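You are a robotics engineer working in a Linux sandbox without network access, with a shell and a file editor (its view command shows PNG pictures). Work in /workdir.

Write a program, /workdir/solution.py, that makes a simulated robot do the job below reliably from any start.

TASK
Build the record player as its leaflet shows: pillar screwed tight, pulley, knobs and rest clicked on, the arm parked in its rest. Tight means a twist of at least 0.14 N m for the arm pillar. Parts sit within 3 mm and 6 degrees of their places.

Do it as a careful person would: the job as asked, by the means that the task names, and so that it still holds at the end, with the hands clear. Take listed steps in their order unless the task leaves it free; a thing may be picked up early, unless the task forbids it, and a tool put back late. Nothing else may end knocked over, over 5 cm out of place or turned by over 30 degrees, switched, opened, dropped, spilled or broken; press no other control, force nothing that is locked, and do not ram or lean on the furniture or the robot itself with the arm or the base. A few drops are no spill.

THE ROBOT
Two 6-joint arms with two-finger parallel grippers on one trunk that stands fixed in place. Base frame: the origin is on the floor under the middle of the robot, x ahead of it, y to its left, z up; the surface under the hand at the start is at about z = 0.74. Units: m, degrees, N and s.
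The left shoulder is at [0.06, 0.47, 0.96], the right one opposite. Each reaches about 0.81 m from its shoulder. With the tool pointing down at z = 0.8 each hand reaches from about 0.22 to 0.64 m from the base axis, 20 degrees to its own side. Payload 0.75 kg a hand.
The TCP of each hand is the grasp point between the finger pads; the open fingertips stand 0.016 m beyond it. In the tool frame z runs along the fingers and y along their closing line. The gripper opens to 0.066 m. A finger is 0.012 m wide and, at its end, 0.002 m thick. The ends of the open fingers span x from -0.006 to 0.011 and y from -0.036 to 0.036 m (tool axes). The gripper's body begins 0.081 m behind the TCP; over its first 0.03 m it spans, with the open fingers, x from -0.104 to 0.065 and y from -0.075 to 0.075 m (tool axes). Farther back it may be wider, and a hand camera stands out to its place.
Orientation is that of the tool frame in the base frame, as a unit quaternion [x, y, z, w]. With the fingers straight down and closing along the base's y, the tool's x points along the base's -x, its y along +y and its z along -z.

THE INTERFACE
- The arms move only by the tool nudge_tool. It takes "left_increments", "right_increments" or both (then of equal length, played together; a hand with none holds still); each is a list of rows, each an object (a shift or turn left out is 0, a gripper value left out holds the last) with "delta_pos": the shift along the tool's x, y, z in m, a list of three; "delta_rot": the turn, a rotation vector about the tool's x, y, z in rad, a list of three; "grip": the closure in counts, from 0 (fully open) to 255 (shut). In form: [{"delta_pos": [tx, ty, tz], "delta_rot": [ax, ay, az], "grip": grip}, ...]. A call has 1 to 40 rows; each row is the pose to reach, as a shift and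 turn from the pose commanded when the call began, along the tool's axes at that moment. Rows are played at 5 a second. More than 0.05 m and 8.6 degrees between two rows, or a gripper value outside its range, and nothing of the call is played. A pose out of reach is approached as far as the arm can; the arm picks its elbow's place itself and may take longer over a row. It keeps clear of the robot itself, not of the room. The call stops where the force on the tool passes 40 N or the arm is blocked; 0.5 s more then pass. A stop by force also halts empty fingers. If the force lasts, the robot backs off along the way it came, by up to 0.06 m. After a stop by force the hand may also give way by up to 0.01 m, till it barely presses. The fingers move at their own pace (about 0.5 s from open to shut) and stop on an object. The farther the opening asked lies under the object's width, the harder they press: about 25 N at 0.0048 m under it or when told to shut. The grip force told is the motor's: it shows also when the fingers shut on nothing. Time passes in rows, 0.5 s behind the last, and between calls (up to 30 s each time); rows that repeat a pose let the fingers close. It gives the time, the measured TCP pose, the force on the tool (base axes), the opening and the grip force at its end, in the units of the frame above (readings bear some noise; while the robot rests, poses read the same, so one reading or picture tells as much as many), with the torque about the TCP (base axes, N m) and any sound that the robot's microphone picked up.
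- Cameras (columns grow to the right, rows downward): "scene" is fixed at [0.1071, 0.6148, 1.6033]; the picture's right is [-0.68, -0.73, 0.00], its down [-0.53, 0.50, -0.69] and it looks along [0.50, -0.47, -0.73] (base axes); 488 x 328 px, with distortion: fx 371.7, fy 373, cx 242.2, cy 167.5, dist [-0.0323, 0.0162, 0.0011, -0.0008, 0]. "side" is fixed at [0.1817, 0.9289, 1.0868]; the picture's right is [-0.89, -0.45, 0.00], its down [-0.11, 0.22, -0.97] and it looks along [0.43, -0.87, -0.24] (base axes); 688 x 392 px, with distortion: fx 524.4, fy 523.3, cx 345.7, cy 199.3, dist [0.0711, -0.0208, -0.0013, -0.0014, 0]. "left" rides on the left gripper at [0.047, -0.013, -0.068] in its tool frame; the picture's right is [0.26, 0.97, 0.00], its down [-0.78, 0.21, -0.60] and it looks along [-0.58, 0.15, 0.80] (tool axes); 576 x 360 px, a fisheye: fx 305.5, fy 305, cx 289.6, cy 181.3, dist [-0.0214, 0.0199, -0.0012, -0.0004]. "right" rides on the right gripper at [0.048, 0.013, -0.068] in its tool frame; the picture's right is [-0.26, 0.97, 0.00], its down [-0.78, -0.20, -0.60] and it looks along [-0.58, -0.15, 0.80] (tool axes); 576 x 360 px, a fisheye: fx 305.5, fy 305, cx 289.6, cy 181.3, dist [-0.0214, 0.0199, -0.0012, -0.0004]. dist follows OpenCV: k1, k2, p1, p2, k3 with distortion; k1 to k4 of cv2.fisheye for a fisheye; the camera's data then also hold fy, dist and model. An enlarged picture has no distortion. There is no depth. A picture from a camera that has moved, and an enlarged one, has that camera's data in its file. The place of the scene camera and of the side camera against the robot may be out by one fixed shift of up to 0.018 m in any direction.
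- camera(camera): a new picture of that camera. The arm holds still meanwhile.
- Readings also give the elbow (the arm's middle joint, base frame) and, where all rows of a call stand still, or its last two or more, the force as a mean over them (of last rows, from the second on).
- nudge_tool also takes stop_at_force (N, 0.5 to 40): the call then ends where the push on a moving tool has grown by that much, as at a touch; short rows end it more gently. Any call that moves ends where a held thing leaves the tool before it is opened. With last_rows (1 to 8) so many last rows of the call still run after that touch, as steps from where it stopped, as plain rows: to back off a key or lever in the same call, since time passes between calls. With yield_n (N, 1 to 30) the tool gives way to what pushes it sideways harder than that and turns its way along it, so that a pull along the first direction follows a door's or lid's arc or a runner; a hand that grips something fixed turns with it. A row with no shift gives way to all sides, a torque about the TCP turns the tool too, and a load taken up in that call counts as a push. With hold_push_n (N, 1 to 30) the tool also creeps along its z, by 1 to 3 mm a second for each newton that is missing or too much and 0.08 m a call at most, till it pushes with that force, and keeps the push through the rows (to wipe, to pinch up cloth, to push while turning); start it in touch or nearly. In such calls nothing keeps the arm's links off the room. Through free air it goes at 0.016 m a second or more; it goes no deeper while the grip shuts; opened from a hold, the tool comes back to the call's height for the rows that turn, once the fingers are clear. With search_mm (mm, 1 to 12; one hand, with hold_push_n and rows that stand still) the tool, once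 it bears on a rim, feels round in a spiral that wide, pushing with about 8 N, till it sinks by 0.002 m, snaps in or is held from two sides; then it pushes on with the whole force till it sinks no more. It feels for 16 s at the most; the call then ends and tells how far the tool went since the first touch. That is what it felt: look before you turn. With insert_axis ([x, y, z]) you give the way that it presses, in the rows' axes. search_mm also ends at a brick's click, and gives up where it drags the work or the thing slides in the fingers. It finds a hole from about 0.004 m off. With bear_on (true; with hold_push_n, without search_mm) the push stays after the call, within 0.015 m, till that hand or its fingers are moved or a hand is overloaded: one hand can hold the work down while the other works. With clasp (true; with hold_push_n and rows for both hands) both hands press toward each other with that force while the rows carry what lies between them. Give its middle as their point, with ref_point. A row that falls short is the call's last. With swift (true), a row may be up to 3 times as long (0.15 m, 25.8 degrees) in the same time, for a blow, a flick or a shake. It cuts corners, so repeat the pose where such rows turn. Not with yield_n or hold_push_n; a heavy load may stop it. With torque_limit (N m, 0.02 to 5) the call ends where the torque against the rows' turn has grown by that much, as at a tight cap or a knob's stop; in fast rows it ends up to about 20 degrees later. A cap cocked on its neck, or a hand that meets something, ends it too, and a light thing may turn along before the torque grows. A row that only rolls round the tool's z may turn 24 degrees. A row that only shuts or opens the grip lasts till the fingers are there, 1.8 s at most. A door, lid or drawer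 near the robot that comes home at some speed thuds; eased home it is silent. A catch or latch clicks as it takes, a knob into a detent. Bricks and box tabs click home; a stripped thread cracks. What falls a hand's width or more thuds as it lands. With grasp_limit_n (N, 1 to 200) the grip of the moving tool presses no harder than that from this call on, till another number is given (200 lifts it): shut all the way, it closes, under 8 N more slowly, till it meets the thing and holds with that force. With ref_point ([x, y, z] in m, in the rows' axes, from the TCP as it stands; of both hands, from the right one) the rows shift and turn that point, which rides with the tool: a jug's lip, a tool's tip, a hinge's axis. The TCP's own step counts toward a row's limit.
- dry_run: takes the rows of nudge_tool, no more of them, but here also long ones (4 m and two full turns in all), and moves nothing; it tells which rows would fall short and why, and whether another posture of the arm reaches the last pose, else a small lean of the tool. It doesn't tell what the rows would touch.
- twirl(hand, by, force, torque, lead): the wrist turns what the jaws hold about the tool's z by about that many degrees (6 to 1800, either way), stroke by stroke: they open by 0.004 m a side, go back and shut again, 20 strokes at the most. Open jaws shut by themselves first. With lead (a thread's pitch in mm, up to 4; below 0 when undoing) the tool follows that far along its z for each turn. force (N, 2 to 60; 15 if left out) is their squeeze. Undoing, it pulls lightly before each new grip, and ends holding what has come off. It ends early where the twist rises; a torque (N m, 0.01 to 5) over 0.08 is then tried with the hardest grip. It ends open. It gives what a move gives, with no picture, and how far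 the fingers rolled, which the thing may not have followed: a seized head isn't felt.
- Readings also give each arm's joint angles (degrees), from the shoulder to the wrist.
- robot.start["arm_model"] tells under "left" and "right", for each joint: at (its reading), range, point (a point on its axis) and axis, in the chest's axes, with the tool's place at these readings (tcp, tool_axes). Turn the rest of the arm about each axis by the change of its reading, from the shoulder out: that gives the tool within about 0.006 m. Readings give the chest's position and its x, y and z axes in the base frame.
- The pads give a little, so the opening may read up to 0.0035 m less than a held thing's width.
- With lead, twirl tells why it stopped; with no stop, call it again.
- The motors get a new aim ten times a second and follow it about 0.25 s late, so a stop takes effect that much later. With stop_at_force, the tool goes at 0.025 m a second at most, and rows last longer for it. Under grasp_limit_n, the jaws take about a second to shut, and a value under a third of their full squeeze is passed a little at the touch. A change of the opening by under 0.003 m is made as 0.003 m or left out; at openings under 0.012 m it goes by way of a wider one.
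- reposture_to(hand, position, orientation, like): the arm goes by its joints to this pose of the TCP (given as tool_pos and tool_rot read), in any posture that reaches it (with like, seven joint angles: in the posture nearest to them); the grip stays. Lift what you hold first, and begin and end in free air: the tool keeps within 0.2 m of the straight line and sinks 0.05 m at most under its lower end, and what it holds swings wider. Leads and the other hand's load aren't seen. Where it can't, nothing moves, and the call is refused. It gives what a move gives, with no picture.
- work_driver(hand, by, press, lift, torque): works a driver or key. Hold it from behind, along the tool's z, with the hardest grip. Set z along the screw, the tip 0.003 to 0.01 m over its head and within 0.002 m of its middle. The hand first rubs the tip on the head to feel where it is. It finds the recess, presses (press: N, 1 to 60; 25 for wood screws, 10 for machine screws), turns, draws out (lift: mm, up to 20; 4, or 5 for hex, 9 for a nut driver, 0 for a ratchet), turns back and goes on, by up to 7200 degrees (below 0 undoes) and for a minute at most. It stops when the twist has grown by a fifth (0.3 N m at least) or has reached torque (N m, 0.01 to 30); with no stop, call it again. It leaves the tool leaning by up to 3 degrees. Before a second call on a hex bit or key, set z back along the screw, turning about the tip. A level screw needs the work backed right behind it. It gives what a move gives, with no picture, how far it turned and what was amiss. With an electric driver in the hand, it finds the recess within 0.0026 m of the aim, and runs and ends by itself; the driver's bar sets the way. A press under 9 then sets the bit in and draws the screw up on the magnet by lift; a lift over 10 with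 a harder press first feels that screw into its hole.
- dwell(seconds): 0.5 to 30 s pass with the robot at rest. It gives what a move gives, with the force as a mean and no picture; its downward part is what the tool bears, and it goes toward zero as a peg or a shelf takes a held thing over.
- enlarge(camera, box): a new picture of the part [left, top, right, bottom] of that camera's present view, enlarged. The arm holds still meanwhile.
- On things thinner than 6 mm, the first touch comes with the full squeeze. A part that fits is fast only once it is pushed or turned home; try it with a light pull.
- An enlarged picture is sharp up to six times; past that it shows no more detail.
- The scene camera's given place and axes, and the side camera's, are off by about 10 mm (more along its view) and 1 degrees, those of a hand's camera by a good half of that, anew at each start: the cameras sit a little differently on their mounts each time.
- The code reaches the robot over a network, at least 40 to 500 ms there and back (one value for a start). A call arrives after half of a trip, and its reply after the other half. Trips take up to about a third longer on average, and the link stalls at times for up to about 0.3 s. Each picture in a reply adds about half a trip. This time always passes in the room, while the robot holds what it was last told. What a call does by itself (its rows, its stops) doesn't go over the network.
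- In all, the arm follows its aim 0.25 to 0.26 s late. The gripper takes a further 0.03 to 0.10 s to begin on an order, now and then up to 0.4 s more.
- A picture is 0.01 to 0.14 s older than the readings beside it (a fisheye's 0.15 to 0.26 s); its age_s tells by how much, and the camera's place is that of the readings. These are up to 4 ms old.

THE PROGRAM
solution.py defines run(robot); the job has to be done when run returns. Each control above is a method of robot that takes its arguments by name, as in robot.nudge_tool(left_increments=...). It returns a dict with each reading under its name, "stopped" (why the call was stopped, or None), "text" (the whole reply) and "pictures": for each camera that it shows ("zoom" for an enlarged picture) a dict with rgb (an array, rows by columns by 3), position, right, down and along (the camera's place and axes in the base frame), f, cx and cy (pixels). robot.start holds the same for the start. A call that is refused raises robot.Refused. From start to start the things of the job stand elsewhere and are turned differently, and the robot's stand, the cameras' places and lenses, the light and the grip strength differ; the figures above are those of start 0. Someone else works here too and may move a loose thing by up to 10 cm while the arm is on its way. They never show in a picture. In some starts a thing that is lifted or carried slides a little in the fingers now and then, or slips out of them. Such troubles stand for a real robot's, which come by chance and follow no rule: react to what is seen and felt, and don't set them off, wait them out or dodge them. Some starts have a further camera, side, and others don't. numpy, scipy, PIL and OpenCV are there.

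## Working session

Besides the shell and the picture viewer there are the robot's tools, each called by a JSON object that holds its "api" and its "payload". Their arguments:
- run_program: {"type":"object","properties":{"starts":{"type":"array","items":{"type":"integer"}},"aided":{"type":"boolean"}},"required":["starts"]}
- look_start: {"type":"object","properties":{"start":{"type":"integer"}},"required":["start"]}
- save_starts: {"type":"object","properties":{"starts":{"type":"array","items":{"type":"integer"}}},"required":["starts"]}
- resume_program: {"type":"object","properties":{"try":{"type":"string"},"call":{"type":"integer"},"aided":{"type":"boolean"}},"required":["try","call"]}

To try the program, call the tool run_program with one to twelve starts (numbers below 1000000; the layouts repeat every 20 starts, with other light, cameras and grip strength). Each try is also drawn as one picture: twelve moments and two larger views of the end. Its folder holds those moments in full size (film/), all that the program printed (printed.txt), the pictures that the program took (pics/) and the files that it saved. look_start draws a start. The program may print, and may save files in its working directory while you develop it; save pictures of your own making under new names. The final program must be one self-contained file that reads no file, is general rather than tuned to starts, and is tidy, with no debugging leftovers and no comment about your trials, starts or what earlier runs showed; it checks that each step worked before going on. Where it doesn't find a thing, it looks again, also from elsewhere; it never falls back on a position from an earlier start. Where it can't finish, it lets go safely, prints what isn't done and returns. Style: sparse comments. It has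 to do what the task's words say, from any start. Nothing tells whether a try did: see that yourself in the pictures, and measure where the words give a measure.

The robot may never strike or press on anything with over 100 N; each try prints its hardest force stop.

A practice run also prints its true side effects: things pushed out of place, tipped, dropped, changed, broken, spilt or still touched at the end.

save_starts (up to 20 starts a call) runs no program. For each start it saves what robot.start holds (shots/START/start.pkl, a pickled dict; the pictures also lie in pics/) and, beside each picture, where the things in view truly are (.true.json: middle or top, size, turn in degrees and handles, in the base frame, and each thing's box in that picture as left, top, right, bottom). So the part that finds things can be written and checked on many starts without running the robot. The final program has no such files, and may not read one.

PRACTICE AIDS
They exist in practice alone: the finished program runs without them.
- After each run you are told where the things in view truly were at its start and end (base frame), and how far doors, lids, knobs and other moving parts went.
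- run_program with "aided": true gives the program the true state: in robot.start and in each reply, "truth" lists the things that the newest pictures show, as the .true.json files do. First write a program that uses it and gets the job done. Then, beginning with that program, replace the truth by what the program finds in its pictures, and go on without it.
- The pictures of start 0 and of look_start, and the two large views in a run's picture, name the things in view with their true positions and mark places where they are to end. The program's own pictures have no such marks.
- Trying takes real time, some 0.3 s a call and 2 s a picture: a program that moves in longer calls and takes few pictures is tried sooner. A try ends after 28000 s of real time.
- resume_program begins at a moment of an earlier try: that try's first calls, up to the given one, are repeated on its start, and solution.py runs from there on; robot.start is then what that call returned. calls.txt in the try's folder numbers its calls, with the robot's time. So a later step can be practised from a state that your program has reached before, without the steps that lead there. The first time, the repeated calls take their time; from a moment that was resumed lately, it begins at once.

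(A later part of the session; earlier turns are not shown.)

```bash
cd /workdir; head -c 7000 runs/003_start0/printed.txt; ls runs/003_start0/pics
```

```text
go 8 rows 1.87 s real; t 2.2 err mm [1.9 0.  5.7] rot [-0.3 -0.1  0.3] None [0.0, -0.3, 0.6] []
t: 2.2
left_tool_pos: [0.4219, 0.33, 0.8657]
left_tool_rot: [-0.003, 1.0, -0.003, 0.001]
left_force: [0.0, -0.3, 0.6]
left_torque: [0.01, -0.01, 0.02]
left_width: 0.066
left_gripper_force: 0.1
left_joint angles: [21.0, 15.6, 0.0, 108.3, 0.3, 55.9, 21.1]
left_elbow: [0.1889, 0.4199, 1.2331]
right_tool_pos: [0.3451, -0.0711, 0.9777]
right_tool_rot: [-0.003, 1.0, -0.008, -0.003]
right_force: [0.9, 0.2, 0.6]
right_torque: [-0.05, 0.06, 0.02]
right_width: 0.066
right_gripper_force: 0.1
right_joint angles: [54.5, 28.2, 0.0, 65.4, -0.1, 87.4, 54.2]
right_elbow: [0.173, -0.3121, 1.196]
left joints allow a turn about the tool's z of: [190.0, -150.0]
chest position: [-0.0001, -0.0, 0.96]
chest axes: [[1.0, 0.0, 0.0], [0.0, 1.0, 0.0], [0.0, 0.0, 1.0]]
['stopped', 'text', 't', 'left_tool_pos', 'left_tool_rot', 'left_force', 'left_torque', 'left_width', 'left_gripper_force', 'left_joint angles', 'left_elbow', 'right_tool_pos', 'right_tool_rot', 'right_force', 'right_torque', 'right_width', 'right_gripper_force', 'right_joint angles', 'right_elbow', "left joints allow a turn about the tool's z of", 'chest position', 'chest axes', 'pictures']
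go 1 rows 0.75 s real; t 3.1 err mm [0.1 0.3 0.7] rot [-0.3 -0.2 -0.1] None [0.1, -0.4, 1.5] []
go 1 rows 0.76 s real; t 4.0 err mm [-1.2 -0.8 -2.1] rot [ 0.1  0.1 -0.1] None [-1.5, 0.8, 0.5] []
go 1 rows 0.73 s real; t 4.9 err mm [-1.3 -0.7 -2.2] rot [ 0.1  0.1 -0.1] None [-2.0, 0.8, 0.3] []
go 1 rows 0.76 s real; t 5.8 err mm [-1.5 -0.6 -1.2] rot [ 0.2  0.5 -0.1] None [-2.4, 0.8, 0.1] []
cam 1.123321771621704 taken ['stopped', 'text', 'taken', 'pictures']
zoom 0.7500286102294922 2.60 times; it has an f, cx and cy of its own ['stopped', 'text', '2.60 times; it has an f, cx and cy of its own', 'pictures'] {'position': array([0.3721, 0.3162, 0.9274]), 'right': array([-0.2534,  0.9673,  0.0052]), 'down': array([0.7807, 0.2013, 0.5916]), 'along': array([ 0.5713,  0.154 , -0.8062]), 'f': 795.4, 'cx': 255.3, 'cy': 459.1, 'age_s': 0.185}
zoom 0.7804558277130127 1.97 times; it has an f, cx and cy of its own ['stopped', 'text', '1.97 times; it has an f, cx and cy of its own', 'pictures'] {'position': array([0.3721, 0.3162, 0.9274]), 'right': array([-0.2534,  0.9673,  0.0052]), 'down': array([0.7806, 0.2013, 0.5917]), 'along': array([ 0.5713,  0.154 , -0.8061]), 'f': 601.3, 'cx': -228.3, 'cy': 91.7, 'age_s': 0.163}
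zoom 0.7696399688720703 0.55 times; it has an f, cx and cy of its own ['stopped', 'text', '0.55 times; it has an f, cx and cy of its own', 'pictures'] {'position': array([0.3721, 0.3162, 0.9274]), 'right': array([-0.2534,  0.9673,  0.0052]), 'down': array([0.7806, 0.2013, 0.5917]), 'along': array([ 0.5714,  0.154 , -0.8061]), 'f': 167.5, 'cx': 291.3, 'cy': 289.7, 'age_s': 0.176}
go 1 rows 1.31 s real; t 8.4 err mm [ 0.2 -0.1 -1.1] rot [ 0.1  0.1 -0.1] None [-0.2, -0.5, 0.0] []
0.32821226119995117 {'stopped': None, 'text': 'left hand would fall short: row 3 (row 3: joint 2 at its end (1 is at the shoulder); short by 0.08 m and 0.0 degrees; no clear posture reaches the last pose from here)', 'left hand would fall short': 'row 3 (row 3: joint 2 at its end (1 is at the shoulder); short by 0.08 m and 0.0 degrees; no clear posture reaches the last pose from here)', 'pictures': {}}
go 1 rows 0.77 s real; t 9.8 err mm [ 1.  -0.2 -1. ] rot [ 0.  -0.2 -0.1] None [1.7, -0.7, 0.5] []
0.0331
0 1 [0.4 0.4 0. ] [0.6, 0.2, 0.1] [21.2, 16.3, 0.0, 108.8, -0.1, 54.7, 21.1] 10.9
0 1 [0.1 0.1 0.1] [-1.1, 0.0, -1.2] [21.2, 16.3, 0.0, 108.8, -0.1, 54.7, 21.1] 11.8
0 1 [ 1.2 -0.3  1.2] [-2.3, 1.6, -1.0] [21.1, 16.3, 0.0, 108.6, 0.0, 54.8, 21.0] 12.9
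0 1 [1.5 0.2 0.6] [-3.2, 0.2, 0.6] [20.9, 16.4, 0.0, 108.3, 0.2, 54.9, 21.1] 13.8
0 1 [0.8 0.4 0.1] [-2.2, 0.6, -0.1] [20.8, 16.4, 0.0, 108.1, 0.2, 55.0, 21.0] 14.7
0 1 [ 1.4 -0.3  0.6] [-2.5, 0.9, -0.1] [20.8, 16.6, 0.0, 107.8, 0.2, 55.2, 20.9] 15.6
0 -1 [0.1 0.  0. ] [-1.4, 0.3, 0.5] [20.7, 16.6, 0.0, 107.7, 0.2, 55.2, 20.9] 16.4
0 -1 [0. 0. 0.] [0.1, -1.2, 0.5] [20.7, 16.6, 0.0, 107.7, 0.2, 55.2, 20.9] 17.3
0 -1 [-0.9  0.5 -0.8] [1.6, -0.7, 1.4] [20.7, 16.6, 0.0, 107.9, 0.2, 55.2, 20.9] 18.2
0 -1 [-0.2  0.1 -0.2] [1.2, -0.5, 0.5] [20.7, 16.6, 0.0, 107.9, 0.2, 55.2, 20.9] 19.1
0 -1 [-2.3  0.5 -1.6] [2.0, -1.4, -0.2] [20.8, 16.6, 0.0, 108.3, 0.2, 55.2, 21.1] 20.1
0 -1 [-0.8 -0.4 -0.5] [2.5, -0.8, -0.1] [20.9, 16.6, 0.0, 108.4, 0.2, 55.1, 21.1] 21.0
1 1 [-0.2  0.  -0.2] [2.1, -1.2, -0.8] [20.9, 16.6, 0.0, 108.5, 0.2, 55.0, 21.1] 21.9
1 1 [-1.1  0.4 -0.6] [2.3, -0.7, -0.8] [20.9, 16.5, 0.0, 108.7, 0.2, 54.9, 21.1] 22.8
1 1 [-0.1  0.9 -0.6] [2.9, -0.7, 0.3] [20.8, 16.5, 0.0, 108.8, 0.2, 54.9, 21.1] 23.6
1 1 [0.  0.1 0. ] [2.5, -1.1, -0.9] [20.8, 16.5, 0.0, 108.9, 0.2, 54.9, 21.1] 24.5
1 1 [-0.4  1.6 -0.4] [2.2, -0.5, -0.1] [20.5, 16.5, 0.0, 109.0, 0.2, 54.8, 20.8] 25.4
1 1 [0.  0.1 0.1] [2.7, -1.0, -1.3] [20.5, 16.5, 0.0, 109.0, 0.2, 54.8, 20.7] 26.3
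1 -1 [-0.1  0.1  0. ] [1.9, -1.4, -0.8] [20.5, 16.5, 0.0, 109.0, 0.2, 54.8, 20.7] 27.2
1 -1 [0.  0.1 0. ] [0.7, 0.0, 0.2] [20.5, 16.4, 0.0, 109.1, 0.2, 54.8, 20.7] 28.1
1 -1 [ 0.1 -0.1  0.1] [0.4, -0.5, -1.3] [20.5, 16.4, 0.0, 109.1, 0.2, 54.8, 20.7] 29.0
1 -1 [-0.1 -0.4  0.1] [-0.2, 0.2, -0.7] [20.6, 16.4, 0.0, 109.1, 0.2, 54.8, 20.8] 29.9
1 -1 [-0.1 -1.1  0.3] [0.0, 0.3, -0.6] [20.8, 16.4, 0.0, 109.0, 0.2, 54.8, 21.0] 30.8
1 -1 [0.1 0.  0.1] [1.0, 0.4, 0.5] [20.8, 16.4, 0.0, 109.0, 0.2, 54.8, 21.0] 31.7
2 1 [-0.2 -0.3  0.2] [-0.9, -0.1, -1.5] [20.8, 16.4, 0.0, 109.0, 0.2, 54.8, 21.1] 32.6
2 1 [-0.5 -0.2  0.2] [-1.2, 0.3, -0.6] [20.9, 16.4, 0.0, 109.0, 0.2, 55.0, 21.1] 33.5
2 1 [ 0.2 -0.1  0.2] [-0.3, 0.3, -1.5] [20.9, 16.4, 0.0, 108.9, 0.2, 55.0, 21.1] 34.4
2 1 [-0.6  0.   0.2] [-0.7, 0.4, -2.4] [20.9, 16.4, 0.0, 108.9, 0.2, 55.2, 21.2] 35.3
2 1 [-0.3  0.   0.3] [0.4, 0.0, -1.8] [20.9, 16.4, 0.0, 108.9, 0.2, 55.4, 21.2] 36.2
2 1 [ 0.  -0.2  0.8] [0.5, 0.5, -2.3] [20.9, 16.3, 0.0, 108.7, 0.2, 55.7, 21.2] 37.1
2 -1 [ 0.2 -0.1  0.2] [2.3, -0.6, -1.8] [20.9, 16.3, 0.0, 108.7, 0.2, 55.7, 21.2] 38.0
2 -1 [0.1 0.  0.2] [1.7, -0.8, -0.7] [20.9, 16.3, 0.0, 108.7, 0.2, 55.7, 21.2] 38.9
2 -1 [0.5 0.  0.2] [0.9, -0.3, 0.0] [20.9, 16.3, 0.0, 108.7, 0.2, 55.6, 21.2] 39.8
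2 -1 [ 0.4 -0.1  0.2] [1.2, -0.2, -0.9] [20.9, 16.3, 0.0, 108.7, 0.2, 55.5, 21.2] 40.7
2 -1 [ 0.8 -0.4 -0.3] [0.6, -0.5, -0.8] [20.9, 16.2, 0.0, 108.7, 0.2, 55.2, 21.2] 41.6
2 -1 [ 0.5 -0.3  0.1] [1.9, -2.1, 0.0] [20.9, 16.2, 0.0, 108.7, 0.2, 55.1, 21.2] 42.5
000_left.json
000_left.png
000_right.json
000_right.png
000_scene.json
000_scene.png
000_side.json
000_side.png
007_left.json
007_left.png
008_zoom.json
008_zoom.png
009_zoom.json
009_zoom.png
010_zoom.json
010_zoom.png
012_left.json
012_left.png
015_left.json
015_left.png
```

```bash
cd /workdir; cat > mont.py <<'EOF'
import sys
from PIL import Image, ImageDraw
def mont(files,out,cols=3,scale=1.0):
    ims=[Image.open(f).convert('RGB') for f in files]
    w=int(max(i.size[0] for i in ims)*scale);h=int(max(i.size[1] for i in ims)*scale)
    rows=(len(ims)+cols-1)//cols
    M=Image.new('RGB',(cols*w,rows*h))
    for i,(im,f) in enumerate(zip(ims,files)):
        if scale!=1: im=im.resize((int(im.size[0]*scale),int(im.size[1]*scale)),Image.LANCZOS)
        ImageDraw.Draw(im).text((2,2),f.split('/')[-1][:-4],fill=(255,255,0))
        M.paste(im,((i%cols)*w,(i//cols)*h))
    M.save(out)
if __name__=='__main__':
    mont(sys.argv[3:],'/workdir/pics/m.png',int(sys.argv[1]),float(sys.argv[2]))
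EOF
python3 mont.py 3 1 runs/003_start0/pics/0{07,08,09,10,12,15}*.png
```

```text
(no output)
```

View /workdir/pics/m.png

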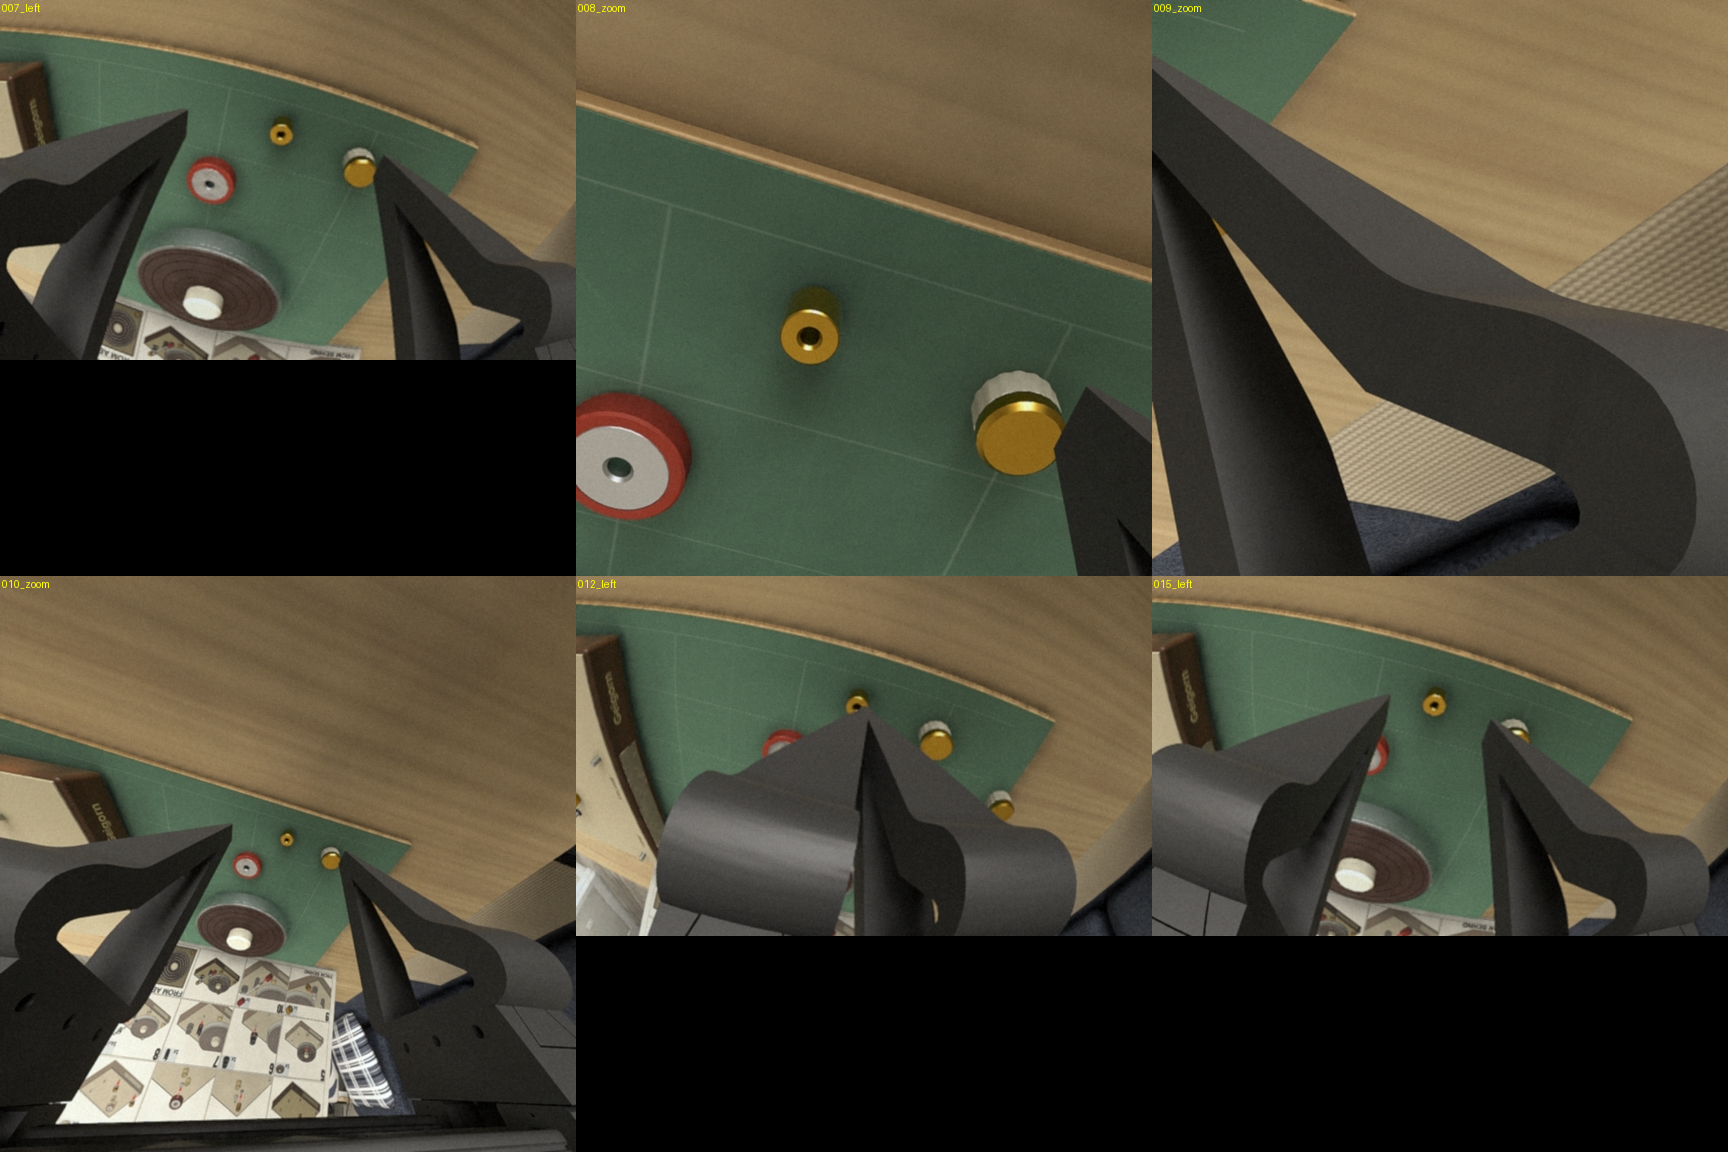

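```bash
mkdir -p /workdir/dev; cd /workdir/dev; cat > base0.py <<'EOF'
import numpy as np, cv2, pickle, json, time
from scipy.spatial.transform import Rotation as Ro
np.set_printoptions(precision=4,suppress=True,linewidth=160)
def rv(w): return Ro.from_rotvec(w).as_matrix()
def logR(R): return Ro.from_matrix(R).as_rotvec()
def unit(v): v=np.asarray(v,float); return v/np.linalg.norm(v)
def Rz(a): return rv([0,0,np.radians(a)])
def Ry(a): return rv([0,np.radians(a),0])
def Rx(a): return rv([np.radians(a),0,0])
def T(R=np.eye(3),p=(0,0,0)):
    M=np.eye(4);M[:3,:3]=R;M[:3,3]=p;return M
inv=np.linalg.inv
DOWN=np.diag([-1.,1,-1])
SH={'left':np.array([0.06,0.47,0.96]),'right':np.array([0.06,-0.47,0.96])}
L1,L2,L3,A0=0.30594,0.3,0.2,11.31
def ik(h,M):
    w=M[:3,3]-L3*M[:3,2]-SH[h]
    az=np.degrees(np.arctan2(w[1],w[0])); r=np.hypot(w[0],w[1]); d=np.hypot(r,w[2])
    if d>L1+L2-1e-4 or d<0.05: return None
    a=np.degrees(np.arctan2(r,w[2]))
    up=a-np.degrees(np.arccos((L1*L1+d*d-L2*L2)/(2*L1*d)))
    fo=a+np.degrees(np.arccos((L2*L2+d*d-L1*L1)/(2*L2*d)))
    Q=(Rz(az)@Ry(fo)).T@M[:3,:3]
    e=Ro.from_matrix(Q).as_euler('ZYZ',degrees=True)
    return np.array([az,up-A0,fo-up+A0,e[0],e[1],e[2]])
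def fk(h,q):
    A=Rz(q[0]); p=SH[h]+A@Ry(q[1]+A0)@[0,0,L1]
    B=A@Ry(q[1]+q[2]); p=p+B@[0,0,L2]
    R=B@Rz(q[3])@Ry(q[4])@Rz(q[5])
    return T(R,p+R@[0,0,L3])
def ok(h,M,m=2):
    q=ik(h,M)
    return q is not None and q[1]<70-m and q[2]>14 and q[4]<126-m and abs(q[5])<170 and abs(q[3])<170
def toolR(yaw,tilt=0,az=None):
    R=Rz(yaw)@DOWN
    az=yaw if az is None else az
    return Rz(az)@Ry(-tilt)@Rz(-az)@R
class Cam:
    def __init__(s,p):
        s.rgb=p.get('rgb'); R=np.array([p['right'],p['down'],p['along']],float).T
        u,_,v=np.linalg.svd(R); s.M=T(u@v,p['position'])
        s.fx=p['f'];s.fy=p.get('fy',p['f']);s.c=np.array([p['cx'],p['cy']]);s.model=p.get('model');s.dist=np.array(p.get('dist',[0]*5),float)
    def pix(s,X):
        X=np.asarray(X,float); x=X[...,:2]
        if s.model=='fisheye':
            r=np.linalg.norm(x,axis=-1,keepdims=True)+1e-12; t=np.arctan2(r,X[...,2:]);k=s.dist;t2=t*t
            x=x/r*t*(1+t2*(k[0]+t2*(k[1]+t2*(k[2]+t2*k[3]))))
        else:
            x=x/X[...,2:]
            if s.model=='radial':
                k=s.dist;r2=(x*x).sum(-1,keepdims=True);a,b=x[...,:1],x[...,1:]
                x=x*(1+r2*(k[0]+r2*(k[1]+r2*k[4])))+np.concatenate([2*k[2]*a*b+k[3]*(r2+2*a*a),k[2]*(r2+2*b*b)+2*k[3]*a*b],-1)
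        return x*[s.fx,s.fy]+s.c
    def proj(s,P): return s.pix((np.asarray(P)-s.M[:3,3])@s.M[:3,:3])
def loadcam(png):
    p=json.load(open(png[:-4]+'.json')); p['rgb']=cv2.imread(png)[:,:,::-1].copy(); return Cam(p)
class Bot:
    def __init__(s,robot):
        s.robot=robot; s.r=robot.start; s.cmd={h:s.pose(h) for h in SH}; s.shots=[]
        s.cam={}; s.mount={}
        for h in SH:
            if h in s.r['pictures']:
                s.cam[h]=Cam(s.r['pictures'][h]); s.mount[h]=inv(s.pose(h))@s.cam[h].M
    def pose(s,h): return T(Ro.from_quat(s.r[h+'_tool_rot']).as_matrix(),s.r[h+'_tool_pos'])
    def rows(s,h,Ms,grip=None):
        C=s.cmd[h];out=[]
        for M in Ms:
            D=inv(C)@M; x=dict(delta_pos=D[:3,3].tolist(),delta_rot=logR(D[:3,:3]).tolist())
            if grip is not None: x['grip']=int(grip)
            out.append(x)
        return out
    def line(s,A,B,v=0.035,w=7.5):
        d=B[:3,3]-A[:3,3]; r=logR(A[:3,:3].T@B[:3,:3])
        n=int(max(1,np.ceil(np.linalg.norm(d)/v),np.ceil(np.degrees(np.linalg.norm(r))/w)))
        return [T(A[:3,:3]@rv(r*i/n),A[:3,3]+d*i/n) for i in range(1,n+1)]
    def play(s,h,Ms,grip=None,**kw):
        for i in range(0,len(Ms),40):
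            c=Ms[i:i+40]
            s.r=s.robot.nudge_tool(**{h+'_increments':s.rows(h,c,grip)},**kw); s.cmd[h]=c[-1]
            if s.r['stopped']: print('STOP',s.r['stopped']); s.cmd[h]=s.pose(h); break
        return s.r
    def go(s,h,M,grip=None,v=0.035,hold=1,**kw):
        return s.play(h,s.line(s.cmd[h],M,v)+[M]*hold,grip,**kw)
    def shot(s,h,box=None,tag=''):
        if box is None: p=s.robot.camera(camera=h)['pictures'][h]
        else: p=s.robot.enlarge(camera=h,box=[int(round(b)) for b in box])['pictures']['zoom']
        s.shots.append(dict(h=h,p=p,r={k:v for k,v in s.r.items() if k not in('pictures',)},tag=tag,cmd={k:v.copy() for k,v in s.cmd.items()}))
        return Cam(p)
    def zoom(s,h,P,half,tag=''):
        c=s.cam[h]; X=(inv(s.pose(h)@s.mount[h])@np.r_[P,1])[:3]
        u=c.pix(X); k=max(48,c.fx*half/np.linalg.norm(X))
        b=[max(0,u[0]-k),max(0,u[1]-k),min(576,u[0]+k),min(360,u[1]+k)]
        return s.shot(h,b,tag)
    def save(s,name='shots.pkl'): pickle.dump(s.shots,open(name,'wb'))
def truth(robot):
    o={}
    for t in robot.start['truth']: o.setdefault(t['name'],[]).append(t)
    return o
if __name__=='__main__':
    s=pickle.load(open('/workdir/shots/0/start.pkl','rb'))
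    for h in SH:
        M=T(Ro.from_quat(s[h+'_tool_rot']).as_matrix(),s[h+'_tool_pos']); print(ik(h,M),s[h+'_joint angles'],fk(h,ik(h,M))-M)
    for i in range(20):
        s=pickle.load(open(f'/workdir/shots/{i}/start.pkl','rb'))
        print(i,s['chest position'],s['arm_model']['left']['point'][1],s['left_tool_pos'],s['right_tool_pos'],s['left_tool_rot'],s['right_tool_rot'])
        for h in SH:
            M=T(Ro.from_quat(s[h+'_tool_rot']).as_matrix(),s[h+'_tool_pos']); c=Cam(s['pictures'][h]); m=inv(M)@c.M
            print('    ',h,m[:3,3],m[:3,2],m[:3,0],c.model,c.rgb.shape,c.fx,c.c)
EOF
python3 base0.py
```

```text
[-41.504   10.5073  84.1087  -0.035   86.1169 -41.2722] [41.5, 10.7, 0.0, 83.9, 0.1, 86.2, 41.3] [[ 0. -0. -0. -0.]
 [-0. -0.  0. -0.]
 [ 0.  0.  0.  0.]
 [ 0.  0.  0.  0.]]
[54.536  28.054  65.55   -0.094  87.3151 54.3119] [54.5, 28.2, 0.0, 65.4, 0.0, 87.4, 54.2] [[ 0. -0.  0.  0.]
 [-0. -0.  0.  0.]
 [-0.  0.  0. -0.]
 [ 0.  0.  0.  0.]]
0 [-0.0001, -0.0, 0.96] [0.06, 0.47, 0.0] [0.3671, 0.1981, 1.0199] [0.3447, -0.0709, 0.9777] [0.002, 1.0, 0.004, -0.005] [-0.002, 1.0, -0.007, -0.004]
     left [ 0.0467 -0.0129 -0.0684] [-0.5756  0.1531  0.8033] [ 0.2559  0.9667 -0.0008] fisheye (360, 576, 3) 305.5 [289.6 181.3]
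     right [ 0.0472  0.0119 -0.0681] [-0.5753 -0.1539  0.8034] [-0.2564  0.9666  0.0015] fisheye (360, 576, 3) 305.5 [289.6 181.3]
1 [-0.0001, 0.0002, 0.9601] [0.06, 0.47, 0.0] [0.3601, 0.2114, 1.041] [0.2763, -0.0838, 1.0684] [0.001, 1.0, 0.003, -0.005] [-0.003, 1.0, -0.006, -0.003]
     left [ 0.0469 -0.0134 -0.0685] [-0.5759  0.1515  0.8033] [0.2555 0.9668 0.0008] fisheye (360, 576, 3) 305.5 [289.6 181.3]
     right [ 0.0473  0.0121 -0.0683] [-0.5763 -0.1558  0.8022] [-0.2569  0.9664  0.0031] fisheye (360, 576, 3) 305.5 [289.6 181.3]
2 [-0.0001, -0.0, 0.96] [0.06, 0.47, 0.0] [0.3496, 0.0415, 1.0064] [0.3581, -0.2132, 1.01] [0.003, 1.0, 0.007, -0.005] [-0.001, 1.0, -0.005, -0.006]
     left [ 0.0482 -0.0135 -0.0686] [-0.5755  0.1537  0.8032] [ 0.2566  0.9665 -0.0011] fisheye (360, 576, 3) 305.5 [289.6 181.3]
     right [ 0.0482  0.0125 -0.0684] [-0.5762 -0.1516  0.8031] [-0.2547  0.967  -0.0002] fisheye (360, 576, 3) 305.5 [289.6 181.3]
3 [0.0001, -0.0001, 0.9598] [0.06, 0.47, 0.0] [0.3136, 0.163, 1.0869] [0.4177, -0.7655, 0.9965] [0.001, 1.0, 0.006, -0.005] [0.002, 1.0, 0.005, -0.007]
     left [ 0.0481 -0.0118 -0.0684] [-0.5752  0.1532  0.8036] [ 0.2563  0.9666 -0.0009] fisheye (360, 576, 3) 305.5 [289.6 181.3]
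     right [ 0.0477  0.0131 -0.0682] [-0.5758 -0.1521  0.8033] [-0.2558  0.9667 -0.0004] fisheye (360, 576, 3) 305.5 [289.6 181.3]
4 [-0.0001, 0.0001, 0.9601] [0.06, 0.47, 0.0] [0.2807, 0.0667, 1.0669] [0.3041, -0.1793, 1.0896] [0.003, 1.0, 0.008, -0.004] [-0.003, 1.0, -0.005, -0.006]
     left [ 0.0471 -0.0136 -0.0686] [-0.5779  0.1517  0.8019] [0.2552 0.9669 0.0009] fisheye (360, 576, 3) 305.5 [289.6 181.3]
     right [ 0.0475  0.0121 -0.0682] [-0.5776 -0.1559  0.8013] [-0.2591  0.9659  0.0011] fisheye (360, 576, 3) 305.5 [289.6 181.3]
5 [0.0, 0.0001, 0.9601] [0.06, 0.47, 0.0] [0.3165, 0.1565, 1.0404] [0.3413, -0.0868, 1.0286] [0.002, 1.0, 0.006, -0.004] [-0.002, 1.0, -0.007, -0.005]
     left [ 0.0479 -0.0127 -0.0684] [-0.5746  0.1531  0.804 ] [ 0.2571  0.9664 -0.0003] fisheye (360, 576, 3) 305.5 [289.6 181.3]
     right [ 0.0481  0.0128 -0.0683] [-0.5756 -0.1523  0.8035] [-0.256   0.9667 -0.0001] fisheye (360, 576, 3) 305.5 [289.6 181.3]
6 [0.0002, 0.0, 0.9599] [0.06, 0.47, 0.0] [0.4098, 0.3512, 1.084] [0.3853, -0.6303, 1.0445] [0.002, 1.0, 0.002, -0.004] [0.001, 1.0, 0.006, -0.013]
     left [ 0.048  -0.0129 -0.0687] [-0.5752  0.1526  0.8036] [0.2572 0.9664 0.0006] fisheye (360, 576, 3) 305.5 [289.6 181.3]
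     right [ 0.0482  0.0125 -0.0682] [-0.5768 -0.1533  0.8024] [-0.2555  0.9668  0.001 ] fisheye (360, 576, 3) 305.5 [289.6 181.3]
7 [0.0001, -0.0001, 0.9599] [0.06, 0.47, 0.0] [0.3388, 0.0983, 0.9782] [0.3198, -0.1505, 1.044] [0.002, 1.0, 0.007, -0.004] [-0.003, 1.0, -0.004, -0.004]
     left [ 0.0475 -0.0131 -0.0685] [-0.5749  0.1519  0.804 ] [0.2555 0.9668 0.0001] fisheye (360, 576, 3) 305.5 [289.6 181.3]
     right [ 0.0478  0.0122 -0.068 ] [-0.5765 -0.155   0.8023] [-0.258   0.9662  0.0014] fisheye (360, 576, 3) 305.5 [289.6 181.3]
8 [-0.0001, -0.0, 0.96] [0.06, 0.47, 0.0] [0.3135, 0.164, 1.1059] [0.2753, -0.086, 1.0527] [0.002, 1.0, 0.005, -0.003] [-0.002, 1.0, -0.006, -0.003]
     left [ 0.0468 -0.0124 -0.0684] [-0.5746  0.1548  0.8036] [ 0.2575  0.9663 -0.0021] fisheye (360, 576, 3) 305.5 [289.6 181.3]
     right [ 0.0471  0.0125 -0.068 ] [-0.5775 -0.1521  0.8021] [-0.2561  0.9666 -0.0012] fisheye (360, 576, 3) 305.5 [289.6 181.3]
9 [-0.0002, 0.0, 0.96] [0.06, 0.47, 0.0] [0.3537, 0.2227, 1.0705] [0.2832, -0.0551, 1.0689] [0.001, 1.0, 0.005, -0.005] [-0.002, 1.0, -0.007, -0.003]
     left [ 0.0468 -0.012  -0.0686] [-0.5762  0.1538  0.8027] [ 0.2558  0.9667 -0.0016] fisheye (360, 576, 3) 305.5 [289.6 181.3]
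     right [ 0.0478  0.0132 -0.0679] [-0.5762 -0.152   0.803 ] [-0.2563  0.9666 -0.0009] fisheye (360, 576, 3) 305.5 [289.6 181.3]
10 [0.0002, -0.0, 0.96] [0.06, 0.47, 0.0] [0.2666, 0.1115, 1.0807] [0.33, -0.1245, 1.0336] [0.002, 1.0, 0.007, -0.004] [-0.002, 1.0, -0.006, -0.004]
     left [ 0.0482 -0.0121 -0.0685] [-0.5757  0.1525  0.8033] [0.2575 0.9663 0.0011] fisheye (360, 576, 3) 305.5 [289.6 181.3]
     right [ 0.048   0.0127 -0.0684] [-0.5755 -0.1536  0.8033] [-0.2558  0.9667  0.0015] fisheye (360, 576, 3) 305.5 [289.6 181.3]
11 [0.0, 0.0002, 0.96] [0.06, 0.47, 0.0] [0.3411, 0.2404, 1.0756] [0.3437, -0.0777, 0.9766] [0.002, 1.0, 0.004, -0.005] [-0.002, 1.0, -0.007, -0.005]
     left [ 0.0472 -0.0115 -0.0683] [-0.5758  0.1527  0.8032] [ 0.2545  0.9671 -0.0014] fisheye (360, 576, 3) 305.5 [289.6 181.3]
     right [ 0.0472  0.0132 -0.0686] [-0.576  -0.1541  0.8028] [-0.2583  0.9661  0.0001] fisheye (360, 576, 3) 305.5 [289.6 181.3]
12 [0.0, 0.0001, 0.9601] [0.06, 0.47, 0.0] [0.3331, 0.1162, 1.0346] [0.2598, -0.1271, 1.0814] [0.002, 1.0, 0.006, -0.006] [-0.002, 1.0, -0.007, -0.003]
     left [ 0.0468 -0.0132 -0.0682] [-0.577   0.1554  0.8019] [ 0.2572  0.9664 -0.0022] fisheye (360, 576, 3) 305.5 [289.6 181.3]
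     right [ 0.0472  0.0122 -0.0683] [-0.5767 -0.1517  0.8027] [-0.2567  0.9665 -0.0018] fisheye (360, 576, 3) 305.5 [289.6 181.3]
13 [-0.0001, 0.0, 0.9601] [0.06, 0.47, 0.0] [0.3707, 0.259, 1.0605] [0.3332, -0.113, 1.0298] [0.001, 1.0, 0.004, -0.006] [-0.002, 1.0, -0.005, -0.004]
     left [ 0.0478 -0.0131 -0.0684] [-0.5775  0.1517  0.8022] [0.2547 0.967  0.0005] fisheye (360, 576, 3) 305.5 [289.6 181.3]
     right [ 0.0477  0.0119 -0.0682] [-0.5764 -0.1536  0.8026] [-0.2579  0.9662 -0.0003] fisheye (360, 576, 3) 305.5 [289.6 181.3]
14 [0.0001, -0.0, 0.96] [0.06, 0.47, 0.0] [0.3285, 0.13, 1.0563] [0.3392, -0.7017, 1.0393] [0.002, 1.0, 0.006, -0.004] [0.001, 1.0, 0.008, -0.012]
     left [ 0.0472 -0.0119 -0.0686] [-0.576   0.1525  0.8031] [ 0.2552  0.9669 -0.0005] fisheye (360, 576, 3) 305.5 [289.6 181.3]
     right [ 0.0465  0.0131 -0.0669] [-0.5773 -0.1535  0.802 ] [-0.257   0.9664 -0.0001] fisheye (360, 576, 3) 305.5 [289.6 181.3]
15 [0.0, -0.0001, 0.9601] [0.06, 0.47, 0.0] [0.3426, 0.2381, 1.0449] [0.3479, -0.0554, 0.9772] [0.001, 1.0, 0.004, -0.005] [-0.002, 1.0, -0.008, -0.005]
     left [ 0.0482 -0.0129 -0.0684] [-0.5774  0.1521  0.8022] [0.2549 0.967  0.0001] fisheye (360, 576, 3) 305.5 [289.6 181.3]
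     right [ 0.0481  0.0125 -0.0684] [-0.577  -0.1535  0.8022] [-0.2573  0.9663 -0.0002] fisheye (360, 576, 3) 305.5 [289.6 181.3]
16 [0.0, 0.0, 0.96] [0.06, 0.47, 0.0] [0.4128, 0.2905, 1.0267] [0.3443, -0.0739, 0.9767] [0.002, 1.0, 0.003, -0.008] [-0.002, 1.0, -0.008, -0.004]
     left [ 0.048  -0.0128 -0.0681] [-0.5763  0.1523  0.8029] [0.257  0.9664 0.0012] fisheye (360, 576, 3) 305.5 [289.6 181.3]
     right [ 0.048   0.0126 -0.0682] [-0.5746 -0.1526  0.8041] [-0.2566  0.9665  0.    ] fisheye (360, 576, 3) 305.5 [289.6 181.3]
17 [0.0001, -0.0001, 0.9598] [0.06, 0.47, 0.0] [0.3323, 0.1187, 1.0488] [0.272, -0.0958, 1.0634] [0.003, 1.0, 0.007, -0.005] [-0.001, 1.0, -0.007, -0.004]
     left [ 0.0477 -0.0133 -0.0684] [-0.5779  0.1527  0.8017] [0.2568 0.9665 0.001 ] fisheye (360, 576, 3) 305.5 [289.6 181.3]
     right [ 0.048   0.0121 -0.068 ] [-0.5785 -0.1534  0.8011] [-0.2556  0.9668  0.0005] fisheye (360, 576, 3) 305.5 [289.6 181.3]
18 [0.0002, -0.0001, 0.9599] [0.06, 0.47, 0.0] [0.3484, 0.051, 1.0265] [0.3079, -0.1726, 1.1019] [0.003, 1.0, 0.007, -0.005] [-0.002, 1.0, -0.005, -0.005]
     left [ 0.0483 -0.0129 -0.0686] [-0.5764  0.1516  0.803 ] [0.2554 0.9668 0.0008] fisheye (360, 576, 3) 305.5 [289.6 181.3]
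     right [ 0.0481  0.0127 -0.0686] [-0.577  -0.1549  0.8019] [-0.2574  0.9663  0.0015] fisheye (360, 576, 3) 305.5 [289.6 181.3]
19 [-0.0, 0.0001, 0.96] [0.06, 0.47, 0.0] [0.3881, 0.1518, 0.9779] [0.3343, -0.1113, 0.9784] [0.002, 1.0, 0.006, -0.006] [-0.002, 1.0, -0.006, -0.004]
     left [ 0.0473 -0.0134 -0.0685] [-0.5757  0.1542  0.803 ] [ 0.2556  0.9668 -0.0023] fisheye (360, 576, 3) 305.5 [289.6 181.3]
     right [ 0.0478  0.0122 -0.0682] [-0.5749 -0.1527  0.8038] [-0.257   0.9664 -0.0002] fisheye (360, 576, 3) 305.5 [289.6 181.3]
```

```bash
cd /workdir; cat > solution.py <<'EOF'
import sys; sys.path.insert(0,'/workdir/dev')
from base0 import *
def run(robot):
    b=Bot(robot); tr=truth(robot)
    def orbit(h,P,d,views,half,tag,zmin=0.83):
        for yaw,tilt in views:
            az=np.degrees(np.arctan2(*(P-SH[h])[1::-1]))
            R=toolR(az+yaw,tilt)
            m=b.mount[h]; ray=m[:3,:3]@unit([0,-0.25,1])
            M=T(R,P-R@(m[:3,3]+d*ray))
            if M[2,3]<zmin or not ok(h,M): print('skip',tag,yaw,tilt,M[:3,3]); continue
            A=b.cmd[h].copy(); A[2,3]=max(A[2,3],0.87); B=M.copy(); B[2,3]=max(B[2,3],0.87)
            b.play(h,b.line(b.cmd[h],A)+b.line(A,B,0.045,8.4)+b.line(B,M)+[M]*3)
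            for hf in half: b.zoom(h,P,hf,tag)
    pl=np.array(tr['player plinth'][0]['centre'])
    def C(n,i=0): return np.array(tr[n][i]['centre'])
    key=round(pl[0],3)
    V=[(0,0),(70,0),(-70,0),(0,30)]
    if key==0.411:
        P=pl+[0,0,0.012]
        orbit('left',P,0.28,[(0,0),(40,0),(80,0),(120,0),(-40,0),(-80,0),(-120,0),(0,-20),(0,25),(60,25),(-60,25)],[0.17],'plinth',0.86)
        for dx,dy in [(-0.06,0.04),(0.07,0.04),(0.07,-0.04),(-0.06,-0.04)]:
            orbit('left',P+[dx,dy,0],0.17,[(0,0),(80,0),(-80,0),(0,25)],[0.06],'pl%d%d'%(dx>0,dy>0),0.845)
        orbit('left',C('turntable platter'),0.2,[(0,0),(0,30),(0,45)],[0.09],'platter')
        orbit('left',C('motor pulley'),0.15,[(0,0),(0,30)],[0.02],'pulley',0.8)
        orbit('left',C('idler wheel'),0.15,[(0,0),(0,30)],[0.025],'idler',0.8)
        for i in range(2): orbit('left',C('control knob',i),0.15,[(0,0),(0,30),(100,20),(-100,20)],[0.02],'knob',0.8)
    else:
        for n in ['arm pillar','arm rest','pickup head','balance weight']:
            orbit('right',C(n),0.15,[(0,0),(0,30),(60,20),(-60,20),(120,10),(-120,10)],[0.03],n.split()[1],0.8)
        orbit('right',C('tone arm'),0.2,[(0,0),(0,30),(60,20),(-60,20),(110,10),(-110,10)],[0.1],'arm',0.8)
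    b.save()
EOF
```

```text
(no output)
```

{"api": "run_program", "payload": {"starts": [6,2,18], "aided": true}}

```text
start 6: the program ran to its end; ended at 155 s after 78 calls; force stops 0; side effects: none; picture: runs/004_start6/film.png
truly, at the start (base frame, m): player plinth middle [0.411, 0.149, 0.777], turned -4.0 degrees; idler wheel middle [0.43, 0.543, 0.755], turned -5.0 degrees; turntable platter middle [0.59, 0.4, 0.77], turned -90.0 degrees; tone arm middle [0.693, 0.12, 0.756], turned 53.0 degrees; balance weight middle [0.565, -0.21, 0.762], turned -90.0 degrees; pickup head middle [0.476, -0.273, 0.759], turned 71.0 degrees; motor pulley middle [0.46, 0.438, 0.757], turned -145.0 degrees; arm pillar middle [0.59, -0.025, 0.766], turned 67.0 degrees; arm rest middle [0.631, -0.242, 0.757], turned -142.0 degrees; control knob middle [0.59, 0.565, 0.758], turned -125.0 degrees; control knob middle [0.36, 0.35, 0.751], turned 85.0 degrees; green work board middle [0.535, 0.14, 0.754], turned -90.0 degrees
truly, at the end (base frame, m): player plinth middle [0.411, 0.149, 0.777], turned -4.0 degrees; idler wheel middle [0.43, 0.543, 0.755], turned -5.0 degrees; turntable platter middle [0.59, 0.4, 0.77], turned -90.0 degrees; tone arm middle [0.693, 0.12, 0.756], turned 53.0 degrees; balance weight middle [0.565, -0.21, 0.762], turned -90.0 degrees; pickup head middle [0.476, -0.273, 0.759], turned 71.0 degrees; motor pulley middle [0.46, 0.438, 0.757], turned -145.0 degrees; arm pillar middle [0.59, -0.025, 0.766], turned 67.0 degrees; arm rest middle [0.631, -0.242, 0.757], turned -142.0 degrees; control knob middle [0.59, 0.565, 0.758], turned -125.0 degrees; control knob middle [0.36, 0.35, 0.751], turned 85.0 degrees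; record player kit leaflet middle [0.803, 0.42, 0.873], turned -90.0 degrees; green work board middle [0.535, 0.14, 0.754], turned -90.0 degrees
skip platter 0 45 [0.4895 0.4066 0.8338]
skip idler 0 30 [0.3897 0.5333 0.8118]
skip knob 0 30 [0.3209 0.3638 0.8078]

start 2: the program crashed; ended at 38 s after 16 calls; force stops 0; side effects: none; picture: runs/004_start2/film.png
truly, at the start (base frame, m): player plinth middle [0.571, -0.079, 0.779], turned -178.0 degrees; idler wheel middle [0.544, 0.146, 0.755], turned 113.0 degrees; turntable platter middle [0.631, 0.294, 0.77], turned -59.0 degrees; tone arm middle [0.68, -0.29, 0.759], turned 93.0 degrees; balance weight middle [0.615, -0.41, 0.762], turned -90.0 degrees; pickup head middle [0.557, -0.457, 0.759], turned -93.0 degrees; motor pulley middle [0.511, -0.199, 0.757], turned -170.0 degrees; arm pillar middle [0.38, -0.387, 0.752], turned 112.0 degrees; arm rest middle [0.436, -0.312, 0.757], turned -105.0 degrees; control knob middle [0.474, 0.264, 0.758], turned -73.0 degrees; control knob middle [0.395, 0.063, 0.751], turned -92.0 degrees; green work board middle [0.585, -0.06, 0.754], turned -90.0 degrees
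truly, at the end (base frame, m): player plinth middle [0.571, -0.079, 0.779], turned -178.0 degrees; idler wheel middle [0.544, 0.146, 0.755], turned 113.0 degrees; turntable platter middle [0.631, 0.294, 0.77], turned -59.0 degrees; tone arm middle [0.68, -0.29, 0.759], turned 93.0 degrees; balance weight middle [0.615, -0.41, 0.762], turned -90.0 degrees; pickup head middle [0.557, -0.457, 0.759], turned -93.0 degrees; motor pulley middle [0.511, -0.199, 0.757], turned -170.0 degrees; arm pillar middle [0.38, -0.387, 0.752], turned 112.0 degrees; arm rest middle [0.436, -0.312, 0.757], turned -105.0 degrees; control knob middle [0.474, 0.264, 0.758], turned -73.0 degrees; control knob middle [0.395, 0.063, 0.751], turned -92.0 degrees; green work board middle [0.585, -0.06, 0.754], turned -90.0 degrees
skip pillar 0 30 [ 0.3393 -0.3954  0.8091]
Traceback (most recent call last):
  File "solution.py", line 30, in run
    orbit('right',C(n),0.15,[(0,0),(0,30),(60,20),(-60,20),(120,10),(-120,10)],[0.03],n.split()[1],0.8)
    ~~~~~^^^^^^^^^^^^^^^^^^^^^^^^^^^^^^^^^^^^^^^^^^^^^^^^^^^^^^^^^^^^^^^^^^^^^^^^^^^^^^^^^^^^^^^^^^^^^^
  File "solution.py", line 14, in orbit
    for hf in half: b.zoom(h,P,hf,tag)
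                    ~~~~~~^^^^^^^^^^^^
  File "/workdir/dev/base0.py", line 93, in zoom
    return s.shot(h,b,tag)
           ~~~~~~^^^^^^^^^
  File "/workdir/dev/base0.py", line 86, in shot
    else: p=s.robot.enlarge(camera=h,box=[int(round(b)) for b in box])['pictures']['zoom']
            ~~~~~~~~~~~~~~~^^^^^^^^^^^^^^^^^^^^^^^^^^^^^^^^^^^^^^^^^^^
Refused: -10 is not a number from 0 to 360

start 18: the program crashed; ended at 10 s after 8 calls; force stops 0; side effects: none; picture: runs/004_start18/film.png
truly, at the start (base frame, m): player plinth middle [0.505, -0.055, 0.779], turned -91.0 degrees; idler wheel middle [0.389, 0.418, 0.755], turned -159.0 degrees; turntable platter middle [0.586, 0.252, 0.77], turned -90.0 degrees; tone arm middle [0.508, -0.301, 0.76], turned 166.0 degrees; balance weight middle [0.561, -0.358, 0.762], turned -90.0 degrees; pickup head middle [0.524, -0.463, 0.756], turned -1.0 degrees; motor pulley middle [0.373, -0.077, 0.757], turned 96.0 degrees; arm pillar middle [0.371, 0.055, 0.766], turned -170.0 degrees; arm rest middle [0.561, -0.458, 0.747], turned -96.0 degrees; control knob middle [0.386, 0.187, 0.758], turned 147.0 degrees; control knob middle [0.435, 0.141, 0.758], turned -104.0 degrees; green work board middle [0.531, -0.008, 0.754], turned -90.0 degrees
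truly, at the end (base frame, m): player plinth middle [0.505, -0.055, 0.779], turned -91.0 degrees; idler wheel middle [0.389, 0.418, 0.755], turned -159.0 degrees; turntable platter middle [0.586, 0.252, 0.77], turned -90.0 degrees; tone arm middle [0.508, -0.301, 0.76], turned 166.0 degrees; balance weight middle [0.561, -0.358, 0.762], turned -90.0 degrees; pickup head middle [0.524, -0.463, 0.756], turned -1.0 degrees; motor pulley middle [0.373, -0.077, 0.757], turned 96.0 degrees; arm pillar middle [0.371, 0.055, 0.766], turned -170.0 degrees; arm rest middle [0.561, -0.458, 0.747], turned -96.0 degrees; control knob middle [0.386, 0.187, 0.758], turned 147.0 degrees; control knob middle [0.435, 0.141, 0.758], turned -104.0 degrees; green work board middle [0.531, -0.008, 0.754], turned -90.0 degrees
skip pillar 0 0 [0.3651 0.0496 0.8359]
skip pillar 120 10 [0.3906 0.0524 0.8335]
skip pillar -120 10 [0.3634 0.0733 0.8335]
Traceback (most recent call last):
  File "solution.py", line 30, in run
    orbit('right',C(n),0.15,[(0,0),(0,30),(60,20),(-60,20),(120,10),(-120,10)],[0.03],n.split()[1],0.8)
    ~~~~~^^^^^^^^^^^^^^^^^^^^^^^^^^^^^^^^^^^^^^^^^^^^^^^^^^^^^^^^^^^^^^^^^^^^^^^^^^^^^^^^^^^^^^^^^^^^^^
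  File "solution.py", line 14, in orbit
    for hf in half: b.zoom(h,P,hf,tag)
                    ~~~~~~^^^^^^^^^^^^
  File "/workdir/dev/base0.py", line 93, in zoom
    return s.shot(h,b,tag)
           ~~~~~~^^^^^^^^^
  File "/workdir/dev/base0.py", line 86, in shot
    else: p=s.robot.enlarge(camera=h,box=[int(round(b)) for b in box])['pictures']['zoom']
            ~~~~~~~~~~~~~~~^^^^^^^^^^^^^^^^^^^^^^^^^^^^^^^^^^^^^^^^^^^
Refused: -56 is not a number from 0 to 576
```

```bash
cd /workdir; ls runs; ls -la --time-style=full-iso runs/*/printed.txt runs/*/solution.py
```

```text
002_start0
003_start0
004_start18
004_start2
004_start6
-rw-r--r-- 1 agent agent 6238 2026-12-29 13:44:22.481026157 +0000 runs/002_start0/printed.txt
-rw-r--r-- 1 agent agent  670 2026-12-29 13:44:21.210014068 +0000 runs/002_start0/solution.py
-rw-r--r-- 1 agent agent 6993 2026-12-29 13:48:12.069034548 +0000 runs/003_start0/printed.txt
-rw-r--r-- 1 agent agent 2503 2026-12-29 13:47:30.438521279 +0000 runs/003_start0/solution.py
-rw-r--r-- 1 agent agent 1290 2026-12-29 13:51:40.581042169 +0000 runs/004_start18/printed.txt
-rw-r--r-- 1 agent agent 1898 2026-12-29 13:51:29.242243685 +0000 runs/004_start18/solution.py
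-rw-r--r-- 1 agent agent 1209 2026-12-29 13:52:05.737043089 +0000 runs/004_start2/printed.txt
-rw-r--r-- 1 agent agent 1898 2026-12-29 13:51:28.837392099 +0000 runs/004_start2/solution.py
-rw-r--r-- 1 agent agent  118 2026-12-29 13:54:06.149047490 +0000 runs/004_start6/printed.txt
-rw-r--r-- 1 agent agent 1898 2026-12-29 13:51:28.470494841 +0000 runs/004_start6/solution.py
```

```bash
cd /workdir; ls runs/004_start6/pics | grep zoom.png | wc -l; python3 mont.py 3 1 $(ls runs/004_start6/pics/*zoom.png | sed -n '1p;3p;8p;9p;12p;16p')
```

```text
39
```

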